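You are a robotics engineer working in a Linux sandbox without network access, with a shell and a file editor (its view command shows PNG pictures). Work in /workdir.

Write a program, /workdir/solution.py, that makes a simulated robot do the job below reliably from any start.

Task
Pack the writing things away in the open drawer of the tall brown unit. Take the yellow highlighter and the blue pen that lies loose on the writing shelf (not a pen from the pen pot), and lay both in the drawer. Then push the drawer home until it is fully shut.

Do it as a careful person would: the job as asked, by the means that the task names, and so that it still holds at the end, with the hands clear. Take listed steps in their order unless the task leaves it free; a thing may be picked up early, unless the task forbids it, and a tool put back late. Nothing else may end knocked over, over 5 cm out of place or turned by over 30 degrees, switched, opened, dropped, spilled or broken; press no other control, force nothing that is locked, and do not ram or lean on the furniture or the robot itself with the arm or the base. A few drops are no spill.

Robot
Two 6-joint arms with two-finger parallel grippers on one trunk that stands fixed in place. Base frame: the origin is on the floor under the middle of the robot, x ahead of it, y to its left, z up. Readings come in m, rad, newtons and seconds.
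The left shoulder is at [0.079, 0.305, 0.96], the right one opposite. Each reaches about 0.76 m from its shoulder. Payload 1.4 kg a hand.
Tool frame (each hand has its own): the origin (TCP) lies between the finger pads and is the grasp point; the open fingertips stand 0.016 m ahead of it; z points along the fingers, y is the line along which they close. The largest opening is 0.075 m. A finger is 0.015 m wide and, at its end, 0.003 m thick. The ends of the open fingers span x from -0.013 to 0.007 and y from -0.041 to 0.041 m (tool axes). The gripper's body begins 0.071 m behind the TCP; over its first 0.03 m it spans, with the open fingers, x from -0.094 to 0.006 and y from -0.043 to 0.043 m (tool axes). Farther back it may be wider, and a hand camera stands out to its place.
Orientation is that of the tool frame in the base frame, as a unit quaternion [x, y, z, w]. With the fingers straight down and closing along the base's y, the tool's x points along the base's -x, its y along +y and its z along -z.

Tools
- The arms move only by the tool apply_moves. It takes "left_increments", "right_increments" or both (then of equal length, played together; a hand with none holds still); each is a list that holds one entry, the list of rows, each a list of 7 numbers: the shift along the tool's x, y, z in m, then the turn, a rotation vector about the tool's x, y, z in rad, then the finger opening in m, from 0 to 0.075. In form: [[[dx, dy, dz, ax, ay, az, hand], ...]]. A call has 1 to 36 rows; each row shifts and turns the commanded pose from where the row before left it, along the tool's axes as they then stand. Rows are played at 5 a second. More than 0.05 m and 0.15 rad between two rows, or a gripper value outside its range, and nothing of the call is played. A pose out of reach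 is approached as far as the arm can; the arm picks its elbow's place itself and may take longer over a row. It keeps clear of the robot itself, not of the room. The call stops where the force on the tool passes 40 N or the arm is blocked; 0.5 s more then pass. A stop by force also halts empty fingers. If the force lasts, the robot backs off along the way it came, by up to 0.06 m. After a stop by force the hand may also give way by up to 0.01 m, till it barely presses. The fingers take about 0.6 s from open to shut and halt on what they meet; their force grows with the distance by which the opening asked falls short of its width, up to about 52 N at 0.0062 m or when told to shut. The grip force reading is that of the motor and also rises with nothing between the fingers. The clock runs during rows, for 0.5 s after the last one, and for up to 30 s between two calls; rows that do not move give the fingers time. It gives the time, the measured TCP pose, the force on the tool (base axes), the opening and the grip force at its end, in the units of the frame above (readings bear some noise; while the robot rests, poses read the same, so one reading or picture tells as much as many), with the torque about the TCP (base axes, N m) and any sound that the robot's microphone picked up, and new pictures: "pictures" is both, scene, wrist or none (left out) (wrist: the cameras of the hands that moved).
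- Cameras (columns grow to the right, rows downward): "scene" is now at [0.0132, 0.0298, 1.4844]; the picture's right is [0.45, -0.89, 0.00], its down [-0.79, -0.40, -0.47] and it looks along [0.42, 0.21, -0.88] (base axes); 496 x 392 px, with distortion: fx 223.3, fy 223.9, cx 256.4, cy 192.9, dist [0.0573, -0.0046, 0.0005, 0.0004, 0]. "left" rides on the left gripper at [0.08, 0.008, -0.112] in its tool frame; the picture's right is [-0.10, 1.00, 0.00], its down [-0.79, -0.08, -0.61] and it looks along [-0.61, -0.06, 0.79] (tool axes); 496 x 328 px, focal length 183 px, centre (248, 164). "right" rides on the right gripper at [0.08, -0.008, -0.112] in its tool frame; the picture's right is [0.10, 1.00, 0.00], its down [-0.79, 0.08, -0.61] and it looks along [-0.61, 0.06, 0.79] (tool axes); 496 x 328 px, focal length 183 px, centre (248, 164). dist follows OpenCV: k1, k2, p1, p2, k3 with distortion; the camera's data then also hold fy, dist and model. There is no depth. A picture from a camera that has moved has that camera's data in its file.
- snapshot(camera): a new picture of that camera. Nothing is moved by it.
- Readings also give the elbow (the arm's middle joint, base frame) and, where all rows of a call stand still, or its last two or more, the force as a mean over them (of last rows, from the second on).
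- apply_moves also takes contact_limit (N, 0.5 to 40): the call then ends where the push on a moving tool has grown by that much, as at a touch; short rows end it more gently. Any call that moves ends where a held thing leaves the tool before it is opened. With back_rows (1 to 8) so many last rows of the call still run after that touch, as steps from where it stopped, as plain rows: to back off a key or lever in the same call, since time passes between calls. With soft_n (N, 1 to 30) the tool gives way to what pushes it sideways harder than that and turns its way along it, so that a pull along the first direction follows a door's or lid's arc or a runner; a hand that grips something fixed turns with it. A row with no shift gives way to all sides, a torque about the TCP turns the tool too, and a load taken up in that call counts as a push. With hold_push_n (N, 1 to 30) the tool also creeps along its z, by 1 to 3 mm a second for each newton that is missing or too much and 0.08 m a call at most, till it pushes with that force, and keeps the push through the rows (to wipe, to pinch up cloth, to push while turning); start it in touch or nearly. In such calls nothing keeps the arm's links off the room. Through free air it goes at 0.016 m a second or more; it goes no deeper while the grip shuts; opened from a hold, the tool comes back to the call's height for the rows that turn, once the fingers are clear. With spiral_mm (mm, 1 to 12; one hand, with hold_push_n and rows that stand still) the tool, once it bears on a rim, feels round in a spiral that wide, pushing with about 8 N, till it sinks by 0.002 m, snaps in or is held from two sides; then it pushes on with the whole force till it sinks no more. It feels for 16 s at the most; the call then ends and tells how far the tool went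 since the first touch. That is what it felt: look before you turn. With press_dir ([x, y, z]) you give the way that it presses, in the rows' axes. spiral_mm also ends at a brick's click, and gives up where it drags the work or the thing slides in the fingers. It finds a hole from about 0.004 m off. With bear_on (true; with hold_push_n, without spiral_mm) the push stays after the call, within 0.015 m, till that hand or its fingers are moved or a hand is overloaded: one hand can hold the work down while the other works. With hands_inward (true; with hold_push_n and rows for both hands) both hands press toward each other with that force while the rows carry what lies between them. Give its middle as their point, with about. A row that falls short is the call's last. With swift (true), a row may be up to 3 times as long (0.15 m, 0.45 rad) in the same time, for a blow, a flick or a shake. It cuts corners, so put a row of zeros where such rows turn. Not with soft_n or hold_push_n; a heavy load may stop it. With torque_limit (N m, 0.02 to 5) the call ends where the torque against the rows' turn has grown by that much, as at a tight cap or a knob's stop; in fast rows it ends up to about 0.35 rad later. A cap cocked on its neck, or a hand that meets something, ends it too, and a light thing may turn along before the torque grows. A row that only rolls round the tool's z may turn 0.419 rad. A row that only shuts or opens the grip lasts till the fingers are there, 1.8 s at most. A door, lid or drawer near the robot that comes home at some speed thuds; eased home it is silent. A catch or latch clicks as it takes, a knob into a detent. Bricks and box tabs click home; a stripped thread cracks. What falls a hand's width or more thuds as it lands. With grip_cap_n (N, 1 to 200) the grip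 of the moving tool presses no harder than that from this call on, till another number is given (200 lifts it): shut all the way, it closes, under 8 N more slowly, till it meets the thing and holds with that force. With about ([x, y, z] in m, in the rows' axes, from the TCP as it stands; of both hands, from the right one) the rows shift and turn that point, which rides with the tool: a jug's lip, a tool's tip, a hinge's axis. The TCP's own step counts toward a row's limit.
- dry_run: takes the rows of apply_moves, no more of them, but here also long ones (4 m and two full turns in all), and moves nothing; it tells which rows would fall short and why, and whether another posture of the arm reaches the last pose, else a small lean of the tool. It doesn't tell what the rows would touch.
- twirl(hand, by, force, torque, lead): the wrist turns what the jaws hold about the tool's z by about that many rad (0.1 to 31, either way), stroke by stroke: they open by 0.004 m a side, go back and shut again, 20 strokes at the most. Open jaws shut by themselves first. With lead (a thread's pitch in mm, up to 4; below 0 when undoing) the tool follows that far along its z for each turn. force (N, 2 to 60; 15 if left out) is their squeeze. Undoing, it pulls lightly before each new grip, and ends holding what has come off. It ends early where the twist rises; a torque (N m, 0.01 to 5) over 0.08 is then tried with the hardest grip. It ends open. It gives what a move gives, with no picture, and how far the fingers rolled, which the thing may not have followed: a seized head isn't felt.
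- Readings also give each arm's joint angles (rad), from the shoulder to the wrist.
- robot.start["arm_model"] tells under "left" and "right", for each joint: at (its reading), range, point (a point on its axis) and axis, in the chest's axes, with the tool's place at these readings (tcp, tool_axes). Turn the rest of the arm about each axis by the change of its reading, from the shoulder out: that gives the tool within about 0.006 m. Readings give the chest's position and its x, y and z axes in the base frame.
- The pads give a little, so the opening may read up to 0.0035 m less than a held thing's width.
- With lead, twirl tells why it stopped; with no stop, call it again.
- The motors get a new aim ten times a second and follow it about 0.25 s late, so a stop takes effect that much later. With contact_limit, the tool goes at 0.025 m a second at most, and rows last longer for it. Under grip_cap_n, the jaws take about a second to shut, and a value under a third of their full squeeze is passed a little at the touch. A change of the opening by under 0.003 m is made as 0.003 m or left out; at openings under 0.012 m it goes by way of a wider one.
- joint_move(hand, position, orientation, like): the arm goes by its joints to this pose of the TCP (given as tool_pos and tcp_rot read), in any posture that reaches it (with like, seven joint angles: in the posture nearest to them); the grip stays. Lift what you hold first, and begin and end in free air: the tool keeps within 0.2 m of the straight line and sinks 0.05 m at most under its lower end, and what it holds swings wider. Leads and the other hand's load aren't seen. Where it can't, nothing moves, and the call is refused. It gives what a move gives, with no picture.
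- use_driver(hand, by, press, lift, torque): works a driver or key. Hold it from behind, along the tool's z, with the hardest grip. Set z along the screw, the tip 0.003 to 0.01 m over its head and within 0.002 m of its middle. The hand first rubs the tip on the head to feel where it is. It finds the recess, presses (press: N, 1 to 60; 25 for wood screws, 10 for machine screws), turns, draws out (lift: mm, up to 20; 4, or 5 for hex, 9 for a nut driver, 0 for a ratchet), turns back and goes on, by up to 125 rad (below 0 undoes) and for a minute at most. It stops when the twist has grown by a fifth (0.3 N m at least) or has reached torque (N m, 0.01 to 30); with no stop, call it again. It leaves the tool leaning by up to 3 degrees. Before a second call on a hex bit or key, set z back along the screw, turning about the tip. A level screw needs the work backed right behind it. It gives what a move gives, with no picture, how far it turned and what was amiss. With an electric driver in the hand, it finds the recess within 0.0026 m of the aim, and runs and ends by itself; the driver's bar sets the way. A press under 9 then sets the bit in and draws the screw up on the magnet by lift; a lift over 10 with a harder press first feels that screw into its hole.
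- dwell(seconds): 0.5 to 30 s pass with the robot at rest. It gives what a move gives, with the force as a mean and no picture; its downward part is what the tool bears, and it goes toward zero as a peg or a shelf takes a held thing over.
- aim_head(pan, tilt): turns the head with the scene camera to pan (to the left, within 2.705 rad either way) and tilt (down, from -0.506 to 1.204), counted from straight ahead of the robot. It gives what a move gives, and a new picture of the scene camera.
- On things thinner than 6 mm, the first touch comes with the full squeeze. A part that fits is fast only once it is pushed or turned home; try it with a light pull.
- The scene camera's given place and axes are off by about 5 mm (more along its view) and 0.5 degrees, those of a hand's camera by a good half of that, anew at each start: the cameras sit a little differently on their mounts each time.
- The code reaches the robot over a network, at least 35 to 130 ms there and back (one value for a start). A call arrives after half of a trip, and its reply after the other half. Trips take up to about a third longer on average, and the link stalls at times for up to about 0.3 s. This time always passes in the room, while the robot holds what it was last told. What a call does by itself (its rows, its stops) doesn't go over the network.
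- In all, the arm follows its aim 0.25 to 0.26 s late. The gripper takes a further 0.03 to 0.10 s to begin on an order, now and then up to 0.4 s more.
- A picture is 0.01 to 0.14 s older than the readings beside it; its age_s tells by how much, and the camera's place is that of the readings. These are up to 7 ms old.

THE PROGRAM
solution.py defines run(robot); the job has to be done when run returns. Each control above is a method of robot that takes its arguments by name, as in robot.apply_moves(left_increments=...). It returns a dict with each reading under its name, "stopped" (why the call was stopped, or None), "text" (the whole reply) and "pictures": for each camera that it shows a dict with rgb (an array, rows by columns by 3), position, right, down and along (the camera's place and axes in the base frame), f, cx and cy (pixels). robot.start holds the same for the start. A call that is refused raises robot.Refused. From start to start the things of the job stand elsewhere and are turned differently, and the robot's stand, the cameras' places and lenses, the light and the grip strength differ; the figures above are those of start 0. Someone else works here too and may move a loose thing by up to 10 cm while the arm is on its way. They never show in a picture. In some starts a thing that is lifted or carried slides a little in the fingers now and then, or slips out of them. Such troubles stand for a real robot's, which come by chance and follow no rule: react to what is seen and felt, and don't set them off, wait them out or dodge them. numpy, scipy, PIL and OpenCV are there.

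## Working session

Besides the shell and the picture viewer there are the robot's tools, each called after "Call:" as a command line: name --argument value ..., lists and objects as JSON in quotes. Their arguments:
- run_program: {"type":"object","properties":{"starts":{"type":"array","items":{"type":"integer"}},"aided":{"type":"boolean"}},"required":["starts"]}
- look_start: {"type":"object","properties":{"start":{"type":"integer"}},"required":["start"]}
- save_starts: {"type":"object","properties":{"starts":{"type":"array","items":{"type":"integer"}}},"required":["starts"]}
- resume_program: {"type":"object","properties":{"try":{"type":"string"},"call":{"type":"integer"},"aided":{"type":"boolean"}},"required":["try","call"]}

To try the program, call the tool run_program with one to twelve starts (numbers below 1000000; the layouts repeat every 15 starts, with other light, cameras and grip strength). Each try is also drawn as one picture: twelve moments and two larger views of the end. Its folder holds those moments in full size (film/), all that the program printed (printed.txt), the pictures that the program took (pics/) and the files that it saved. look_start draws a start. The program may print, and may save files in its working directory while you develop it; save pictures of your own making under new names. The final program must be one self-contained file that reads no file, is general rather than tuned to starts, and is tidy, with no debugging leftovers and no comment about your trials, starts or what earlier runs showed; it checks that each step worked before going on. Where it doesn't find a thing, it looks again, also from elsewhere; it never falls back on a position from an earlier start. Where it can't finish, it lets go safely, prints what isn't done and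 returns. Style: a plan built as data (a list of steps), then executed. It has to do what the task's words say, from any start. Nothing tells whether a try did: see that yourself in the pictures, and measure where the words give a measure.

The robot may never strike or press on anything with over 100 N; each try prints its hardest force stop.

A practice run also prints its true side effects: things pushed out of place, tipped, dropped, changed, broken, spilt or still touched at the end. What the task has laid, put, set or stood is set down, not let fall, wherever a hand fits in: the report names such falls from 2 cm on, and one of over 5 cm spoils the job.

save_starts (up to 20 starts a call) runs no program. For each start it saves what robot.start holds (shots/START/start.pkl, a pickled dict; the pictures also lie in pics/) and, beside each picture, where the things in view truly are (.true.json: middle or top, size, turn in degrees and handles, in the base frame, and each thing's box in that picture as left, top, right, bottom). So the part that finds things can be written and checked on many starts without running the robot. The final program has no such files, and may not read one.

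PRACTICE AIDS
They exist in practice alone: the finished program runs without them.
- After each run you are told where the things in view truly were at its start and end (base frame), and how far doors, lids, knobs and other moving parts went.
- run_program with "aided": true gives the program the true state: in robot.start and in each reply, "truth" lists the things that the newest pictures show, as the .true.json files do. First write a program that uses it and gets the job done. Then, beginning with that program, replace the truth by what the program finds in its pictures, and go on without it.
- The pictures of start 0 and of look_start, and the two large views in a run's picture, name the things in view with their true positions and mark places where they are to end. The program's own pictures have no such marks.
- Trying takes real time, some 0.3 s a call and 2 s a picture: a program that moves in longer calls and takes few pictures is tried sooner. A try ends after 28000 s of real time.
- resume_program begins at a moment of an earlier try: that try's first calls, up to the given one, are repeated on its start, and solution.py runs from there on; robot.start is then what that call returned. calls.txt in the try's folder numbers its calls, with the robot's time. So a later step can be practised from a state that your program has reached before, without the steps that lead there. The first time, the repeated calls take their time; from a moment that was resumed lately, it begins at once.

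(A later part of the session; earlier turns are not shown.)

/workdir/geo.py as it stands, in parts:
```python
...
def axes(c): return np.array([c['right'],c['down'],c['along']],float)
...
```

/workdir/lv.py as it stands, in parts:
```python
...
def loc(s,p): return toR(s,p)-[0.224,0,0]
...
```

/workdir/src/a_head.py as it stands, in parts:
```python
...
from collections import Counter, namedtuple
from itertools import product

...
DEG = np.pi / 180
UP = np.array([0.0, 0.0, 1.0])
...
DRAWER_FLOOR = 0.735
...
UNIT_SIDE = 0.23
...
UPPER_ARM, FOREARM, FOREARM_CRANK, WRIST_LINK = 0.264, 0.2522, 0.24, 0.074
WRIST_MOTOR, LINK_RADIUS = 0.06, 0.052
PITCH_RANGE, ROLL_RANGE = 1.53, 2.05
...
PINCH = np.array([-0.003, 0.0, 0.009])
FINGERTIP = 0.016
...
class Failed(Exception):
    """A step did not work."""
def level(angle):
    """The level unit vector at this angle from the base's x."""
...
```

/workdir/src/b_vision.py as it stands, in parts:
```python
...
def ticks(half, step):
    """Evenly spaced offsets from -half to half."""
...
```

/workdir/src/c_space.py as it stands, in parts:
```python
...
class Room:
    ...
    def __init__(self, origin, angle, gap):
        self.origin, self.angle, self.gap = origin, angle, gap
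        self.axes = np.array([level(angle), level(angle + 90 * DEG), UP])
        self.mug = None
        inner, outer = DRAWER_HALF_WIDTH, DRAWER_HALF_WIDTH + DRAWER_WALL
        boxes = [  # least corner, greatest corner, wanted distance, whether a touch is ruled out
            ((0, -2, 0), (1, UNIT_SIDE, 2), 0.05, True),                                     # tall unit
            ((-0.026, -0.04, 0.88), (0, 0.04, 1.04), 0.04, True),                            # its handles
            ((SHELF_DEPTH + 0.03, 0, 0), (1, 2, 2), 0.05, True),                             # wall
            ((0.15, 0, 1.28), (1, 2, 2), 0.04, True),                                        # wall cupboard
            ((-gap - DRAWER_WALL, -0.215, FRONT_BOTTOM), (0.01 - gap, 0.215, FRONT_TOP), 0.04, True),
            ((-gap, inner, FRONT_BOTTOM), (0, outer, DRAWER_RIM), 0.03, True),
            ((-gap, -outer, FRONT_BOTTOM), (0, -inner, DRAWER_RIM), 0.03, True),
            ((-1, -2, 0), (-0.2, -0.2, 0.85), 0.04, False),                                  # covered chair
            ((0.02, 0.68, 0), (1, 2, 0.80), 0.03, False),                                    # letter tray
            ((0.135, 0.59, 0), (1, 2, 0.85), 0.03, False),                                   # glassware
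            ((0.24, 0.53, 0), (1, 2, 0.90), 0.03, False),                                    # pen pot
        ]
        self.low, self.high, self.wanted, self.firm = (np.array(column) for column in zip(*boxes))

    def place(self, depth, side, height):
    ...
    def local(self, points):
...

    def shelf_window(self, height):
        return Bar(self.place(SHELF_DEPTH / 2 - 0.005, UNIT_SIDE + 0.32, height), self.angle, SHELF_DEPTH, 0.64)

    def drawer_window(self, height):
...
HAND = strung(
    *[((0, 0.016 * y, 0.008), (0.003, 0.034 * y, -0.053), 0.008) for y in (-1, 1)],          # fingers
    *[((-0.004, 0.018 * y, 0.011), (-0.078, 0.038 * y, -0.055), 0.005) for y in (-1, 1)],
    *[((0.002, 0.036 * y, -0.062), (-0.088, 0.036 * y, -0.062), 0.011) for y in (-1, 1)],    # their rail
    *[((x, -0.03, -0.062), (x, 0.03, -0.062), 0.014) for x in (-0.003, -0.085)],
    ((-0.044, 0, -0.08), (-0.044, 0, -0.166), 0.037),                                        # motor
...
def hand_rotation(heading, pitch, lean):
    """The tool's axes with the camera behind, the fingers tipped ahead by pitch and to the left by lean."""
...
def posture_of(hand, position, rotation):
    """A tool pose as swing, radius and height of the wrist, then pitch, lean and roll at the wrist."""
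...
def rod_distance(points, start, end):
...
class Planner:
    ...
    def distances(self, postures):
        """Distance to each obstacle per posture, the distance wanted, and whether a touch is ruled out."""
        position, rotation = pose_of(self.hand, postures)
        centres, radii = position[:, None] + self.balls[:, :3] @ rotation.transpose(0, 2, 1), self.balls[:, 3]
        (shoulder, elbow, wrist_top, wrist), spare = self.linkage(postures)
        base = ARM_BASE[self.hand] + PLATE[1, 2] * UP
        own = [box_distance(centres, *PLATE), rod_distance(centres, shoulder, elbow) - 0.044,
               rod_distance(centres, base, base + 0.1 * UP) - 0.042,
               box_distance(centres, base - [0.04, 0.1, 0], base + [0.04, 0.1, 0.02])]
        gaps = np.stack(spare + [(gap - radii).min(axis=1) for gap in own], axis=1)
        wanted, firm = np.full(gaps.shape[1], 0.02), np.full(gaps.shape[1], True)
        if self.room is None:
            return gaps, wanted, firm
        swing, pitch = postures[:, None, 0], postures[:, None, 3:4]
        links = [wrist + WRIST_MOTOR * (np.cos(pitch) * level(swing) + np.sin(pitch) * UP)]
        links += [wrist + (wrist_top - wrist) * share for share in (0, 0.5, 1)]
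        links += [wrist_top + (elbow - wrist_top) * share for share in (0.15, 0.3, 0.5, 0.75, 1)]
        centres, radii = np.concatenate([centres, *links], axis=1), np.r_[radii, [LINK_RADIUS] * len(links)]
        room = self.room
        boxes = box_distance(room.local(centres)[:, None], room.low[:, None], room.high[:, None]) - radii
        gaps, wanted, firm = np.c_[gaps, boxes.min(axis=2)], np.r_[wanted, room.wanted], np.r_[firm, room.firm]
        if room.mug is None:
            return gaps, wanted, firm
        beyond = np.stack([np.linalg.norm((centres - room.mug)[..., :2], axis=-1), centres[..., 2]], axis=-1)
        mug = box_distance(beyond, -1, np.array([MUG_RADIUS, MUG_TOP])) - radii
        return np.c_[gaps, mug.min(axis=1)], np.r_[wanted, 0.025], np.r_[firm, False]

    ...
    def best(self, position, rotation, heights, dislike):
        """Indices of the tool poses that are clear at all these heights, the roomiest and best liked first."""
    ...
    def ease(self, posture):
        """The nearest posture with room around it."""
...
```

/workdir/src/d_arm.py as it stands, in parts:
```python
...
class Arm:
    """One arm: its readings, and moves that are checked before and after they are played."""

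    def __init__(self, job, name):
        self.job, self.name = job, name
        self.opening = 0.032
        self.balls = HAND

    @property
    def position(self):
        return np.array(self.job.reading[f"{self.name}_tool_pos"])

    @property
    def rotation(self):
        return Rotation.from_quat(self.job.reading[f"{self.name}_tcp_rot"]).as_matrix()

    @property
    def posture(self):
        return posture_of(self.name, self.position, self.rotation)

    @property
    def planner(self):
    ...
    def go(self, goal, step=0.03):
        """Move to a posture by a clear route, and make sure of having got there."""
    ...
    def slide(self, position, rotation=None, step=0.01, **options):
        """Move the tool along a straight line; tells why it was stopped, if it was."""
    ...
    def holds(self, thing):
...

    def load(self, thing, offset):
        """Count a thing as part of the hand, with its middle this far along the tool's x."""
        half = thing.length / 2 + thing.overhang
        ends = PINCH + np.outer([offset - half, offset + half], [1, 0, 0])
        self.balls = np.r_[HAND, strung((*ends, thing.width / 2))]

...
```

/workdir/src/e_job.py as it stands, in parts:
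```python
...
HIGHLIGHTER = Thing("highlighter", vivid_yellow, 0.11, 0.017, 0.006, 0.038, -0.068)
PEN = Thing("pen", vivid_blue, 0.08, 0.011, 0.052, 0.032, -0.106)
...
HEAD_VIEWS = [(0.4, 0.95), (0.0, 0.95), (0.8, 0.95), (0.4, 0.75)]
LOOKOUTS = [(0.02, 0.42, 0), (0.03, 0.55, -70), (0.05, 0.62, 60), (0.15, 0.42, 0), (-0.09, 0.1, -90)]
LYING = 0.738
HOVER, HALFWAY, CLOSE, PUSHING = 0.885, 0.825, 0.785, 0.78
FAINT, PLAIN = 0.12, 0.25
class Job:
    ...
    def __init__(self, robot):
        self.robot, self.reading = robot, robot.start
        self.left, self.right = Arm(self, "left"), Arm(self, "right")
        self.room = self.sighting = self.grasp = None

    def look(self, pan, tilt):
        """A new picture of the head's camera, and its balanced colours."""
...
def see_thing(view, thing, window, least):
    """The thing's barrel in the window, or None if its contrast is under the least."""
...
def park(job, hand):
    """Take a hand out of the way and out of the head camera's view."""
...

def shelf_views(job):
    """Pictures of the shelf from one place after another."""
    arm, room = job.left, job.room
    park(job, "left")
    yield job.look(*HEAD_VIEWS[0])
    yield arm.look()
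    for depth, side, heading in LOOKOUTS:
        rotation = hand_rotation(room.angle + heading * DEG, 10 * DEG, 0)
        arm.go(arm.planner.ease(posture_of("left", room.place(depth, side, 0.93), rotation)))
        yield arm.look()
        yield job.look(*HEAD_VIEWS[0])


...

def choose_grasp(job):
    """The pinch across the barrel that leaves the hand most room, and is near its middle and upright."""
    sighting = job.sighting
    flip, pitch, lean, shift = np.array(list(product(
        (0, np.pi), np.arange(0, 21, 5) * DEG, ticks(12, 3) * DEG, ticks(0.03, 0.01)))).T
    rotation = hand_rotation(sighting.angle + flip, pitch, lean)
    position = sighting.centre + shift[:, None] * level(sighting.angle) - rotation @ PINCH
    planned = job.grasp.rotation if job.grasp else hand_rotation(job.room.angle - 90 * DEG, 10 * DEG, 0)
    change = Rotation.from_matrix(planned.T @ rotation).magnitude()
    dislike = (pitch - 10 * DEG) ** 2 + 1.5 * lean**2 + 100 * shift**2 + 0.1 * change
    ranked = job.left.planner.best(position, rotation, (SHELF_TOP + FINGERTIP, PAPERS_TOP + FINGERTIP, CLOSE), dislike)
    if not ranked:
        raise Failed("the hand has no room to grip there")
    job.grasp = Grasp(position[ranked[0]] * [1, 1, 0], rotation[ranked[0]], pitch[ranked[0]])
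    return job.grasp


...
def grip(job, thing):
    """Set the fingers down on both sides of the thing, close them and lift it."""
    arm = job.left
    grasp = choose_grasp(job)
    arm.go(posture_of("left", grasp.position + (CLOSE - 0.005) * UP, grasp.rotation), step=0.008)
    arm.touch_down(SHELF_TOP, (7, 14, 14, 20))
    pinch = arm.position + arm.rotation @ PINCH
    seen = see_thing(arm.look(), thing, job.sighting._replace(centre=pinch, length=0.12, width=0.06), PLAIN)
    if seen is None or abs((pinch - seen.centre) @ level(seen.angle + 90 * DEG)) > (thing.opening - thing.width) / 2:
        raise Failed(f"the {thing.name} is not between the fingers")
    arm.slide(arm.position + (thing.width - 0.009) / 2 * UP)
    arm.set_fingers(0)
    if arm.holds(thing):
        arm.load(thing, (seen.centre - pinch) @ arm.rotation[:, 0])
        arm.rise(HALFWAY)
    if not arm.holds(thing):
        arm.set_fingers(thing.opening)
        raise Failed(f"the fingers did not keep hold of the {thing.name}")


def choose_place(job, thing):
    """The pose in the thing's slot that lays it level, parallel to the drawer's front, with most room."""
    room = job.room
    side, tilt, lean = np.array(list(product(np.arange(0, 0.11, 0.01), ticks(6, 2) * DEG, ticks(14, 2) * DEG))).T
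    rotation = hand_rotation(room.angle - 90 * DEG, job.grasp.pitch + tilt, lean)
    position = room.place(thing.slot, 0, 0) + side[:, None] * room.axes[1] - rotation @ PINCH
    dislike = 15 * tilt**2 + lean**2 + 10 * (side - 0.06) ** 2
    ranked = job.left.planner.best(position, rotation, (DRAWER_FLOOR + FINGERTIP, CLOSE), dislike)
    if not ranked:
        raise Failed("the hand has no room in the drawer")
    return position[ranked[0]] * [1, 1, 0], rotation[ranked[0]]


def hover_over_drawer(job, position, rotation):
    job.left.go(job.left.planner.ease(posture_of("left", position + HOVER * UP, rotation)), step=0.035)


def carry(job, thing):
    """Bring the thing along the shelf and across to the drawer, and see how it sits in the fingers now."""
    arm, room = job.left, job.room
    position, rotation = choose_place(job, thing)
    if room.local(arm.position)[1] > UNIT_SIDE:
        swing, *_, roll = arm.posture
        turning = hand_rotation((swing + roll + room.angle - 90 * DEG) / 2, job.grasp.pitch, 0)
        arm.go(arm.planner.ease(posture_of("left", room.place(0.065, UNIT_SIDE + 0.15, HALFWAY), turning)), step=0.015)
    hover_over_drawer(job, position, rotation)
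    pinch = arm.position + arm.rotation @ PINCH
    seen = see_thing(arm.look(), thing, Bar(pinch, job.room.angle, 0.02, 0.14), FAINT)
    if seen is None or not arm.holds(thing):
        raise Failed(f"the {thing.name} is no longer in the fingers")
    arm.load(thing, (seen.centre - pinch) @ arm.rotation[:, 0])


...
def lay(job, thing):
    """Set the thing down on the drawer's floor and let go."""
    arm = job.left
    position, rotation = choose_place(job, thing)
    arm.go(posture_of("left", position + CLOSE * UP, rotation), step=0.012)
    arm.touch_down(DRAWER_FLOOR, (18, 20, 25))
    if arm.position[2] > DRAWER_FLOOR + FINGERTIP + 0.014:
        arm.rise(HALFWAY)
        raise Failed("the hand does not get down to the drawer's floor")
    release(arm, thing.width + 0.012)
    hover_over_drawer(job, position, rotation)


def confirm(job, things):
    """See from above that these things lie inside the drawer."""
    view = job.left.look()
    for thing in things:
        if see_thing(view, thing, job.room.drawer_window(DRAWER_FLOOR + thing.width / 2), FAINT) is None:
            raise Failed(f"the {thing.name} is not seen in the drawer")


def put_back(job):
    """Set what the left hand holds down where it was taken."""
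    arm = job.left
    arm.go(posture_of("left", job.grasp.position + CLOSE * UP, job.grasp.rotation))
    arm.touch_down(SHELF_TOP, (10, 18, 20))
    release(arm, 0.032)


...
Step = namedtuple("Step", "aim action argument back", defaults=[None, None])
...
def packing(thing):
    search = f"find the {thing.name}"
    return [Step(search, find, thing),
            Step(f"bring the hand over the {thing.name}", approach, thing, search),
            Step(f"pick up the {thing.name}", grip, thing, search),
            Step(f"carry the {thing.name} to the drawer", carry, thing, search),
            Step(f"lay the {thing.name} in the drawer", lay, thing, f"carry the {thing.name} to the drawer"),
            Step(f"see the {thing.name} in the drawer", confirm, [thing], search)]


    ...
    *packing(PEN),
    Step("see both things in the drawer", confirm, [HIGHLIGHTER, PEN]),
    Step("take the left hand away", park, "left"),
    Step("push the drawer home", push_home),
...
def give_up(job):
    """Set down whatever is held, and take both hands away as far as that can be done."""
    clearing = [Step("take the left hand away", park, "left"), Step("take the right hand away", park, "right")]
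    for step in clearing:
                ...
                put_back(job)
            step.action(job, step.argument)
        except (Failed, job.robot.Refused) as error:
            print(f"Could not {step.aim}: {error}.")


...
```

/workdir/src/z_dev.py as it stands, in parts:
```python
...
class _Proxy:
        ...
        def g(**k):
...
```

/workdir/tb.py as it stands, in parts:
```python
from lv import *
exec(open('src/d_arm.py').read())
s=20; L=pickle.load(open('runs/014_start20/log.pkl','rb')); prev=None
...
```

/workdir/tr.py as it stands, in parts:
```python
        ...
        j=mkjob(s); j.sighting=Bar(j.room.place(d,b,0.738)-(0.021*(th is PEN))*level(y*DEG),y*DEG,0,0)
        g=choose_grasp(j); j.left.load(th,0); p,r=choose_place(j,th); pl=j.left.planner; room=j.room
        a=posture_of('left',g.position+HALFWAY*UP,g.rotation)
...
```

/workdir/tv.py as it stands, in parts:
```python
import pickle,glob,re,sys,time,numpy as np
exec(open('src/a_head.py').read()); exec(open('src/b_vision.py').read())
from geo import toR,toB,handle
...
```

```bash
cd /workdir && python3 - <<'E'
p='src/c_space.py'; s=open(p).read()
a=s.index("        swing, pitch = postures[:, None, 0]"); b=s.index("        room = self.room\n")
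s=s[:a]+'''        swing, pitch = postures[:, None, 0], postures[:, None, 3:4]
        motor = [wrist + out * (np.cos(pitch) * level(swing) + np.sin(pitch) * UP) for out in (0.04, 0.075)]
        links = [wrist + (wrist_top - wrist) * share for share in (0.5, 1)]
        links += [wrist_top + (elbow - wrist_top) * share for share in (0.15, 0.3, 0.5, 0.75, 1)]
        centres = np.concatenate([centres, *motor, *links], axis=1)
        radii = np.r_[radii, [MOTOR_RADIUS] * len(motor), [LINK_RADIUS] * len(links)]
'''+s[b:]
open(p,'w').write(s)
p='src/a_head.py'; s=open(p).read()
s=s.replace("WRIST_MOTOR, LINK_RADIUS = 0.06, 0.052","MOTOR_RADIUS, LINK_RADIUS = 0.041, 0.052")
open(p,'w').write(s)
E
python3 tg.py | head -22; python3 - <<'E'
import sys; sys.path.insert(0,'/workdir')
import os; os.chdir('/workdir')
from lv import *
END={27:((0.674,0.256),(0.742,0.309)),23:((0.569,0.16),(0.603,0.245)),15:((0.651,0.226),(0.67,0.309)),17:((0.594,0.208),(0.632,0.237)),18:((0.619,0.163),(0.629,0.215)),20:((0.642,0.248),(0.679,0.272)),21:((0.644,0.157),(0.683,0.223)),24:((0.675,0.2),(0.707,0.267)),25:((0.627,0.192),(0.645,0.22)),26:((0.607,0.194),(0.645,0.218)),28:((0.636,0.3),(0.639,0.369)),30:((0.654,0.21),(0.675,0.301))}
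for s,(pe,hi) in END.items():
    L=pickle.load(open(f'runs/014_start{s}/log.pkl','rb'))
    st=[k for n,k,r in L if n=='note' and k[0]=='state' and 'measure' in k[1]][0][2]
    seen=[loc(s,k[2][0])[0] for n,k,r in L if n=='note' and k[0]=='see' and k[2]][-2:]
    print(s,'room',loc(s,st['origin'])[:2],'ang %.1f gap %.3f'%(st['angle']/DEG,st['gap']),'mug',loc(s,st['mug'])[:2],'hi',loc(s,[*hi,0])[:2]-[0.2,0],'pen',loc(s,[*pe,0])[:2]-[0.2,0],'seen',np.round(seen,3))
E
```

```text
0 pen [0.034 0.55 ] h-34 l9 p10 mug:18 | [-0.106  0.005] h-45 l0 p10 reach:20
0 hig [0.133 0.368] h45 l0 p10  | [-0.07   0.015] h-45 l14 p10 
1 pen [0.042 0.548] h-33 l12 p15 plate:18 mug:15 | [-0.106  0.045] h-45 l0 p15 
1 hig [0.133 0.368] h45 l0 p10  | [-0.07   0.065] h-45 l14 p10 
2 pen [0.036 0.489] h-43 l3 p10 mug:17 | [-0.106  0.055] h-45 l0 p10 
3 pen [0.026 0.602] h-46 l-3 p10 plate:17 glass:17 mug:19 | [-0.106  0.055] h-45 l0 p10 
4 pen [0.035 0.514] h-37 l-3 p5 plate:14 mug:9 | [-0.106  0.064] h-45 l0 p5 
4 hig [0.133 0.368] h45 l0 p10  | [-0.07   0.065] h-45 l14 p10 
5 pen [0.022 0.536] h-38 l3 p10 mug:19 | [-0.106  0.055] h-45 l2 p10 front:20
6 pen [0.021 0.498] h-39 l0 p10 mug:21 | [-0.106  0.055] h-45 l0 p10 
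7 pen [0.044 0.588] h-47 l9 p5 roll:17 plate:19 mug:17 | [-0.106  0.044] h-45 l0 p5 
8 pen [0.034 0.585] h141 l6 p15 plate:14 tray:16 glass:17 | [-0.106  0.055] h-45 l0 p15 
8 hig [0.133 0.368] h45 l0 p10  | [-0.07   0.065] h-45 l14 p10 
9 pen [0.033 0.561] h-45 l3 p10 mug:16 | [-0.106  0.055] h-45 l2 p10 front:20
10 pen [0.037 0.553] h-45 l6 p10 plate:18 mug:18 | [-0.106  0.055] h-45 l0 p10 
11 pen [0.039 0.4  ] h-42 l0 p10  | [-0.106  0.055] h-45 l0 p10 
12 pen [0.041 0.548] h-37 l12 p10 mug:18 | [-0.107  0.065] h-45 l4 p10 reach:20 front:17
12 hig [0.133 0.368] h45 l0 p10  | [-0.07   0.065] h-45 l14 p10 handles:19
13 pen [0.03  0.549] h-48 l3 p10 roll:16 mug:13 | [-0.106  0.005] h-45 l2 p10 front:20
13 hig [0.133 0.368] h45 l0 p10  | [-0.07   0.005] h-45 l14 p10 
14 pen [0.029 0.537] h-64 l6 p10 plate:17 mug:17 | [-0.106  0.055] h-45 l0 p10 
27 room [-0.007  0.001] ang 45.0 gap 0.188 mug [0.137 0.509] hi [-0.009  0.071] pen [-0.094  0.082] seen [-0.075 -0.116]
23 room [-0.     0.011] ang 46.0 gap 0.186 mug [0.141 0.525] hi [-0.003  0.075] pen [-0.087  0.039] seen [-0.077 -0.118]
15 room [-0.001  0.005] ang 45.0 gap 0.188 mug [0.139 0.521] hi [-0.01   0.072] pen [-0.082  0.027] seen [-0.06  -0.102]
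17 room [-0.008  0.022] ang 45.0 gap 0.184 mug [0.138 0.528] hi [-0.037  0.098] pen [-0.085  0.105] seen [-0.072 -0.112]
18 room [-0.008  0.024] ang 45.0 gap 0.184 mug [0.136 0.528] hi [-0.055  0.085] pen [-0.099  0.055] seen [-0.075 -0.115]
20 room [0.008 0.004] ang 45.0 gap 0.190 mug [0.156 0.52 ] hi [-0.029  0.091] pen [-0.073  0.1  ] seen [-0.045 -0.095]
21 room [ 0.005 -0.005] ang 46.0 gap 0.186 mug [0.144 0.504] hi [-0.011  0.052] pen [-0.085  0.033] seen [-0.067 -0.117]
24 room [0.001 0.007] ang 44.5 gap 0.186 mug [0.15  0.517] hi [-0.013  0.067] pen [-0.083  0.042] seen [-0.072 -0.11 ]
25 room [ 0.009 -0.003] ang 45.5 gap 0.190 mug [0.152 0.515] hi [-0.04   0.077] pen [-0.073  0.07 ] seen [-0.055 -0.093]
26 room [0.003 0.002] ang 45.0 gap 0.186 mug [0.151 0.51 ] hi [-0.041  0.076] pen [-0.085  0.086] seen [-0.059 -0.103]
28 room [-0.004  0.009] ang 45.0 gap 0.186 mug [0.136 0.521] hi [-0.039  0.088] pen [-0.09   0.041] seen [-0.073 -0.111]
30 room [ 0.003 -0.007] ang 45.0 gap 0.190 mug [0.145 0.509] hi [-0.012  0.063] pen [-0.091  0.013] seen [-0.059 -0.097]
```

```bash
cd /workdir && python3 - <<'E'
p='src/e_job.py'; s=open(p).read()
s=s.replace('''        self.room = self.sighting = self.grasp = None
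''','''        self.room = self.sighting = self.grasp = None
        self.stowed = {}
''')
a=s.index('def shelf_views'); b=s.index('def choose_grasp')
s=s[:a]+'''def views(job, lookouts):
    """Pictures from the head and the left hand, which goes from one lookout to the next."""
    arm, room = job.left, job.room
    park(job, "left")
    yield job.look(*HEAD_VIEWS[0])
    yield arm.look()
    for depth, side, heading in lookouts:
        rotation = hand_rotation(room.angle + heading * DEG, 10 * DEG, 0)
        with suppress(Failed):
            arm.go(arm.planner.ease(posture_of("left", room.place(depth, side, 0.93), rotation)))
        yield arm.look()
        yield job.look(*HEAD_VIEWS[0])


def find(job, thing):
    """Find where the thing lies now. If it has fallen into the drawer, out of the hand's reach, it stays there."""
    arm, room = job.left, job.room
    if arm.holds(thing):
        put_back(job)
    arm.opening, arm.balls, job.grasp = thing.opening, HAND, None
    sightings = (see_thing(view, thing, window, FAINT) for view in views(job, SHELF_LOOKOUTS + DRAWER_LOOKOUTS)
                 for window in (room.shelf_window(LYING), room.drawer_window(LYING)))
    job.sighting = next(filter(None, sightings), None)
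    if job.sighting is None:
        raise Failed(f"the {thing.name} is nowhere in view")
    if not room.over_shelf(job.sighting.centre):
        try:
            choose_grasp(job)
        except Failed:
            print(f"The {thing.name} fell into the drawer and is left where it lies.")
            job.stowed[thing] = job.sighting


'''+s[b:]
s=s.replace('''LOOKOUTS = [(0.02, 0.42, 0), (0.03, 0.55, -70), (0.05, 0.62, 60), (0.15, 0.42, 0), (-0.09, 0.1, -90)]
''','''SHELF_LOOKOUTS = [(0.02, 0.42, 0), (0.03, 0.55, -70), (0.05, 0.62, 60), (0.15, 0.42, 0)]
DRAWER_LOOKOUTS = [(-0.11, 0.12, -90), (-0.12, 0.02, -60)]
''')
a=s.index('def choose_place'); b=s.index('def hover_over_drawer')
s=s[:a]+'''def choose_place(job, thing):
    """The pose near the thing's slot that lays it level, along the drawer's front and clear of what lies there."""
    room = job.room
    shift, side, tilt, lean = np.array(list(product(
        ticks(0.04, 0.01), np.arange(0, 0.09, 0.02), ticks(6, 3) * DEG, ticks(15, 3) * DEG))).T
    rotation = hand_rotation(room.angle - 90 * DEG, job.grasp.pitch + tilt, lean)
    pinch = room.place(thing.slot, 0, LYING) + np.c_[shift, side] @ room.axes[:2]
    dislike = 300 * shift**2 + 15 * tilt**2 + lean**2 + 10 * (side - 0.06) ** 2
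    for bar in job.stowed.values():
        half = bar.length / 2 * level(bar.angle)
        dislike += 10 * (rod_distance(pinch, bar.centre - half, bar.centre + half) < 0.027)
    position = pinch - rotation @ PINCH
    ranked = job.left.planner.best(position, rotation, (DRAWER_FLOOR + FINGERTIP, CLOSE), dislike)
    if not ranked:
        raise Failed("the hand has no room in the drawer")
    return position[ranked[0]] * [1, 1, 0], rotation[ranked[0]]


'''+s[b:]
s=s.replace("if room.local(arm.position)[1] > UNIT_SIDE:","if room.over_shelf(arm.position):")
s=s.replace('''    pinch = arm.position + arm.rotation @ PINCH
    seen = see_thing(arm.look(), thing, Bar(pinch, job.room.angle, 0.02, 0.14), FAINT)
    if seen is None or not arm.holds(thing):
        raise Failed(f"the {thing.name} is no longer in the fingers")
    arm.load(thing, (seen.centre - pinch) @ arm.rotation[:, 0])
''','''    view = arm.look()
    seen = see_thing(view, thing, Bar(arm.pinch, room.angle, 0.02, 0.14), FAINT)
    if seen is None or not arm.holds(thing):
        raise Failed(f"the {thing.name} is no longer in the fingers")
    arm.load(thing, seen.centre)
    for other, bar in job.stowed.items():
        job.stowed[other] = see_thing(view, other, room.drawer_window(LYING), PLAIN) or bar
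''')
s=s.replace('''    pinch = arm.position + arm.rotation @ PINCH
    seen = see_thing(arm.look(), thing, job.sighting._replace(centre=pinch, length=0.12, width=0.06), PLAIN)
    if seen is None or abs((pinch - seen.centre) @ level(seen.angle + 90 * DEG)) > (thing.opening - thing.width) / 2:
''','''    seen = see_thing(arm.look(), thing, job.sighting._replace(centre=arm.pinch, length=0.12, width=0.06), PLAIN)
    if seen is None or abs((arm.pinch - seen.centre) @ arm.rotation[:, 1]) > (thing.opening - thing.width) / 2:
''')
s=s.replace('''    arm.slide(arm.position + (thing.width - 0.009) / 2 * UP)
''','''    arm.slide(arm.position + (thing.width / 2 - 0.004) * UP)
''')
s=s.replace("arm.load(thing, (seen.centre - pinch) @ arm.rotation[:, 0])","arm.load(thing, seen.centre)")
s=s.replace("DRAWER_FLOOR + FINGERTIP + 0.014","DRAWER_FLOOR + FINGERTIP + 0.02")
a=s.index('def confirm(job'); b=s.index('def put_back')
s=s[:a]+'''def confirm(job, thing):
    """See that the thing lies inside the drawer."""
    for view in chain([job.left.look()], views(job, DRAWER_LOOKOUTS)):
        if seen := see_thing(view, thing, job.room.drawer_window(LYING), FAINT):
            job.stowed[thing] = seen
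            return
    raise Failed(f"the {thing.name} is not seen in the drawer")


'''+s[b:]
s=s.replace("confirm, [thing], search)","confirm, thing, search)")
s=s.replace('''    Step("see both things in the drawer", confirm, [HIGHLIGHTER, PEN]),
''','')
s=s.replace('''            step.action(job, step.argument)
            index += 1
''','''            if step.argument not in job.stowed:
                step.action(job, step.argument)
            index += 1
''')
open(p,'w').write(s)
p='src/d_arm.py'; s=open(p).read()
s=s.replace('''    @property
    def posture(self):''','''    @property
    def pinch(self):
        return self.position + self.rotation @ PINCH

    @property
    def posture(self):''')
s=s.replace('''    def load(self, thing, offset):
        """Count a thing as part of the hand, with its middle this far along the tool's x."""
        half = thing.length / 2 + thing.overhang
''','''    def load(self, thing, centre):
        """Count a thing as part of the hand, with the middle of its barrel at centre."""
        offset, half = (centre - self.pinch) @ self.rotation[:, 0], thing.length / 2 + thing.overhang
''')
open(p,'w').write(s)
p='src/c_space.py'; s=open(p).read()
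s=s.replace('''    def shelf_window(self''','''    def over_shelf(self, point):
        return self.local(point)[1] > UNIT_SIDE

    def shelf_window(self''')
s=s.replace("covered chair","coat on its chair")
open(p,'w').write(s)
p='src/a_head.py'; s=open(p).read()
s=s.replace("from itertools import product","from contextlib import suppress\nfrom itertools import chain, product")
open(p,'w').write(s)
s=open('tg.py').read()
s=s.replace("j.left.load(th,0)","fake(j,g,th)").replace("NAMES=","def fake(j,g,th):\n    j.reading={'left_tool_pos':g.position+0.74*UP,'left_tcp_rot':Rotation.from_matrix(g.rotation).as_quat()}; j.left.load(th,j.sighting.centre)\n    if th is PEN: j.stowed[HIGHLIGHTER]=Bar(j.room.place(float(sys.argv[1]) if sys.argv[1:] else -0.066,0.07,LYING),-45*DEG,0.11,0.017)\nNAMES=")
open('tg.py','w').write(s)
E
sed -i 's/j.left.load(th,0)/fake(j,g,th)/' tr.py; ./build.sh dev; time python3 tg.py | cut -d'|' -f2 | sort | uniq -c; python3 tg.py -0.1 | cut -d'|' -f2 | sort | uniq -c | sort -rn | head -5;  python3 tg.py -0.088 | cut -d'|' -f2 | sort | uniq -c | sort -rn | head -8
```

```text
866 solution.py
      1  [-0.08   0.045] h-45 l15 p10 
      4  [-0.08   0.065] h-45 l12 p10 
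      1  [-0.08   0.065] h-45 l15 p10 
      1  [-0.096  0.005] h-45 l3 p10 reach:21
      1  [-0.096  0.044] h-45 l3 p5 
      1  [-0.096  0.044] h-45 l3 p8 reach:20
      1  [-0.096  0.045] h-45 l3 p15 
      1  [-0.097  0.005] h-45 l6 p10 
      1  [-0.097  0.045] h-45 l6 p15 
      8  [-0.097  0.065] h-45 l6 p10 
      1  [-0.097  0.065] h-45 l9 p10 front:20
      6  [-0.078  0.005] h-45 l15 p16 reach:15
      4  [-0.08   0.065] h-45 l12 p10 
      2  [-0.078  0.005] h-45 l12 p10 
      2  [-0.068  0.065] h-45 l15 p10 
      1  [-0.08   0.065] h-45 l15 p10 
      6  [-0.116  0.045] h-45 l-3 p10 reach:21 front:17
      4  [-0.08   0.065] h-45 l12 p10 
      2  [-0.116  0.065] h-45 l-3 p10 handles:19 front:17
      1  [-0.116  0.065] h-45 l0 p10 reach:17 front:13
      1  [-0.116  0.045] h-45 l-3 p15 front:17
      1  [-0.116  0.044] h-45 l-3 p8 reach:19 front:17
      1  [-0.116  0.044] h-45 l-3 p5 front:17
      1  [-0.116  0.005] h-45 l-3 p10 reach:19 front:17
real	0m48.910s
user	0m41.638s
sys	0m6.544s
```

```bash
cd /workdir && ls && cat build.sh && cat src/a_head.py src/b_vision.py
```

```text
base.py
bound.pkl
build.sh
fit1.py
fit2.py
fit3.py
fit4.py
geo.py
kin.py
lv.py
mont.py
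pics
runs
shots
sm.py
solution.py
src
start0
summ.py
tb.py
tc.py
tc2.py
tg.py
tp.py
tq.py
tr.py
tv.py
tv2.py
tv3.py
view
#!/bin/bash
cd /workdir; cat src/[a-e]_*.py > solution.py; [ "$1" = dev ] && cat src/z_dev.py >> solution.py; python3 -c "import solution" && wc -l solution.py
"""Lay the highlighter and the loose pen in the open drawer, then push the drawer shut.

The head camera finds the drawer, which fixes the room frame: its origin is on the floor
under the middle of the drawer's slot, "depth" runs into the furniture and "side" to the left.
The left hand fetches each thing, guided by its own camera; the right hand shuts the drawer.
Lengths are in metres, angles in radians and forces in newtons.
"""
from collections import Counter, namedtuple
from contextlib import suppress
from itertools import chain, product

import cv2
import numpy as np
from scipy.ndimage import gaussian_filter1d
from scipy.optimize import least_squares
from scipy.spatial.transform import Rotation

DEG = np.pi / 180
UP = np.array([0.0, 0.0, 1.0])

# The furniture's dimensions.
SHELF_TOP = 0.72
PAPERS_TOP = 0.745
DRAWER_FLOOR = 0.735
DRAWER_RIM = 0.812
DRAWER_HALF_WIDTH = 0.185
DRAWER_WALL = 0.018
FRONT_BOTTOM, FRONT_TOP = 0.70, 0.83
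UNIT_SIDE = 0.23
SHELF_DEPTH = 0.33
MUG_RADIUS, MUG_TOP = 0.054, 0.855

# The robot's dimensions.
ARM_BASE = {"left": np.array([0.06, 0.3, 0.0]), "right": np.array([0.06, -0.3, 0.0])}
SHOULDER_OUT, SHOULDER_HEIGHT = 0.02, 0.96
UPPER_ARM, FOREARM, FOREARM_CRANK, WRIST_LINK = 0.264, 0.2522, 0.24, 0.074
MOTOR_RADIUS, LINK_RADIUS = 0.041, 0.052
PITCH_RANGE, ROLL_RANGE = 1.53, 2.05
PLATE = np.array([[-0.08, -0.431, 0.79], [0.16, 0.431, 0.862]])
WRIST = np.array([-0.044, 0.0, -0.166])
PINCH = np.array([-0.003, 0.0, 0.009])
FINGERTIP = 0.016
FINGERS_DOWN = np.diag([-1.0, 1.0, -1.0])


class Failed(Exception):
    """A step did not work."""


def level(angle):
    """The level unit vector at this angle from the base's x."""
    return np.stack([np.cos(angle), np.sin(angle), np.zeros_like(angle)], axis=-1)


# ---------------------------------------------------------------------------- seeing

Bar = namedtuple("Bar", "centre angle length width contrast", defaults=[0.0])


def project(picture, points):
    """Pixel columns and rows of points in the base frame; -1 where the lens can't see them."""
    axes = np.array([picture["right"], picture["down"], picture["along"]])
    x, y, z = np.moveaxis((points - picture["position"]) @ axes.T, -1, 0)
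    x, y = x / np.maximum(z, 1e-3), y / np.maximum(z, 1e-3)
    k1, k2, p1, p2, k3 = picture.get("dist", np.zeros(5))
    r2 = x * x + y * y
    gain = 1 + r2 * (k1 + r2 * (k2 + r2 * k3))
    column = picture["f"] * (x * gain + 2 * p1 * x * y + p2 * (r2 + 2 * x * x)) + picture["cx"]
    row = picture.get("fy", picture["f"]) * (y * gain + 2 * p2 * x * y + p1 * (r2 + 2 * y * y)) + picture["cy"]
    seen = (z > 0.01) & (r2 < 4)
    return np.where(seen, column, -1).astype(np.float32), np.where(seen, row, -1).astype(np.float32)


def top_view(picture, values, centre, angle, along, across):
    """A per-pixel map as it lies on the level plane through centre; columns run along angle."""
    points = centre + along[None, :, None] * level(angle) + across[:, None, None] * level(angle + 90 * DEG)
    return cv2.remap(values, *project(picture, points), cv2.INTER_LINEAR)


def ticks(half, step):
    """Evenly spaced offsets from -half to half."""
    count = int(round(half / step))
    return np.arange(-count, count + 1) * step


def log_colours(picture, grey_points):
    """Log red, green and blue, balanced on points of the robot's own grey surfaces."""
    logs = np.log(cv2.GaussianBlur(picture["rgb"].astype(np.float32), (0, 0), 0.6) + 10)
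    column, row = project(picture, grey_points)
    seen = (column >= 0) & (column < logs.shape[1]) & (row >= 0) & (row < logs.shape[0])
    samples = logs[row[seen].astype(int), column[seen].astype(int)] if seen.any() else logs.reshape(-1, 3)
    cast = np.median(samples - samples.mean(axis=1, keepdims=True), axis=0)
    return np.moveaxis(logs - cast, -1, 0)


def vivid_yellow(red, green, blue):
    return np.maximum(green - blue - np.abs(red - green) - 0.1, 0)


def vivid_blue(red, green, blue):
    return np.maximum(blue - np.maximum(red, (red + green) / 2) - 0.05, 0)


def pale_wood(red, green, blue):
    return np.clip(green - np.median(green), 0, 0.7) * np.clip((red + green - 2 * blue) / 0.5, 0, 1) / 0.7


def cream_glaze(red, green, blue):
    return np.clip((green - blue - 0.15) / 0.15, 0, 1) * np.clip((green - np.median(green) + 0.3) / 0.3, 0, 1)


def mean_over(view, patch):
    """The mean of a view under a patch, for every place of the patch."""
    return cv2.filter2D(view, -1, patch.astype(np.float32) / patch.sum())


def spot_bar(picture, values, window, length, width, step):
    """The level bar of this size in the window that stands out most from all four sides."""
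    reach = length / 2 + 14 * step
    along, across = ticks(window.length / 2 + reach, step), ticks(window.width / 2 + reach, step)
    view = top_view(picture, values, window.centre, window.angle, along, across)
    inside = np.outer(np.abs(across) <= window.width / 2, np.abs(along) <= window.length / 2)
    x, y = np.meshgrid(*[ticks(np.hypot(reach, width / 2), step)] * 2)
    found = []
    for turn in np.arange(0, 180, 5) * DEG:
        u, v = x * np.cos(turn) + y * np.sin(turn), y * np.cos(turn) - x * np.sin(turn)
        beside, between = np.abs(u) <= length / 2, np.abs(v) <= max(width / 2 - step, step)
        flanks = [beside & (np.abs(sign * v - width / 2 - 3.5 * step) <= 2 * step) for sign in (-1, 1)]
        ends = [between & (np.abs(sign * u - length / 2 - 9 * step) <= 5 * step) for sign in (-1, 1)]
        around = np.max([mean_over(view, patch) for patch in flanks + ends], axis=0)
        contrast = np.where(inside, mean_over(view, beside & between) - around, -np.inf)
        row, column = np.unravel_index(contrast.argmax(), contrast.shape)
        centre = window.centre + along[column] * level(window.angle) + across[row] * level(window.angle + 90 * DEG)
        found.append(Bar(centre, window.angle + turn, length, width, float(contrast[row, column])))
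    return max(found, key=lambda bar: bar.contrast)


def spot_upright(picture, values, window, height, radius):
    """The foot of the upright round thing in the window: what fills its outline at all heights."""
    step = 0.004
    along, across = ticks(window.length / 2, step), ticks(window.width / 2, step)
    views = [top_view(picture, values, window.centre + share * height * UP, window.angle, along, across)
             for share in (0, 0.5, 1)]
    disc = np.hypot(*np.meshgrid(*[ticks(radius, step)] * 2)) <= radius
    filled = mean_over(np.min(views, axis=0), disc)
    rows, columns = np.nonzero(filled >= 0.9 * filled.max())
    centre = (window.centre + np.median(along[columns]) * level(window.angle)
              + np.median(across[rows]) * level(window.angle + 90 * DEG))
    return Bar(centre, 0.0, 2 * radius, 2 * radius, float(filled.max()))


def edge_pair(profile, offsets, size, blur):
    """Where a profile steps up near -size / 2 and down near size / 2, and how sharply."""
    slope = gaussian_filter1d(profile, blur, order=1)
    play = offsets[-1] - size / 2
    rise = np.where(offsets < min(play - size / 2, 0), slope, -np.inf).argmax()
    fall = np.where(offsets > max(size / 2 - play, 0), slope, np.inf).argmin()
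    return offsets[rise], offsets[fall], slope[rise] - slope[fall]


def outline_bar(picture, values, bar, play, step):
    """Refine a bar's place, angle and size on its four edges, each up to play away."""
    along, across = ticks(bar.length / 2 + play[0], step), ticks(bar.width / 2 + play[1], step)
    fits = []
    for angle in bar.angle + ticks(8, 0.5) * DEG:
        view = top_view(picture, values, bar.centre, angle, along, across)
        near, far, sharpness = edge_pair(view[:, np.abs(along) < 0.42 * bar.length].mean(axis=1),
                                         across, bar.width, 1.5)
        fits.append((sharpness, angle, near, far, view))
    _, angle, near, far, view = max(fits, key=lambda fit: fit[0])
    tail, head, _ = edge_pair(view[(across >= near) & (across <= far)].mean(axis=0), along, bar.length, 4)
    centre = bar.centre + (tail + head) / 2 * level(angle) + (near + far) / 2 * level(angle + 90 * DEG)
    return Bar(centre, angle, head - tail, far - near, bar.contrast)
```

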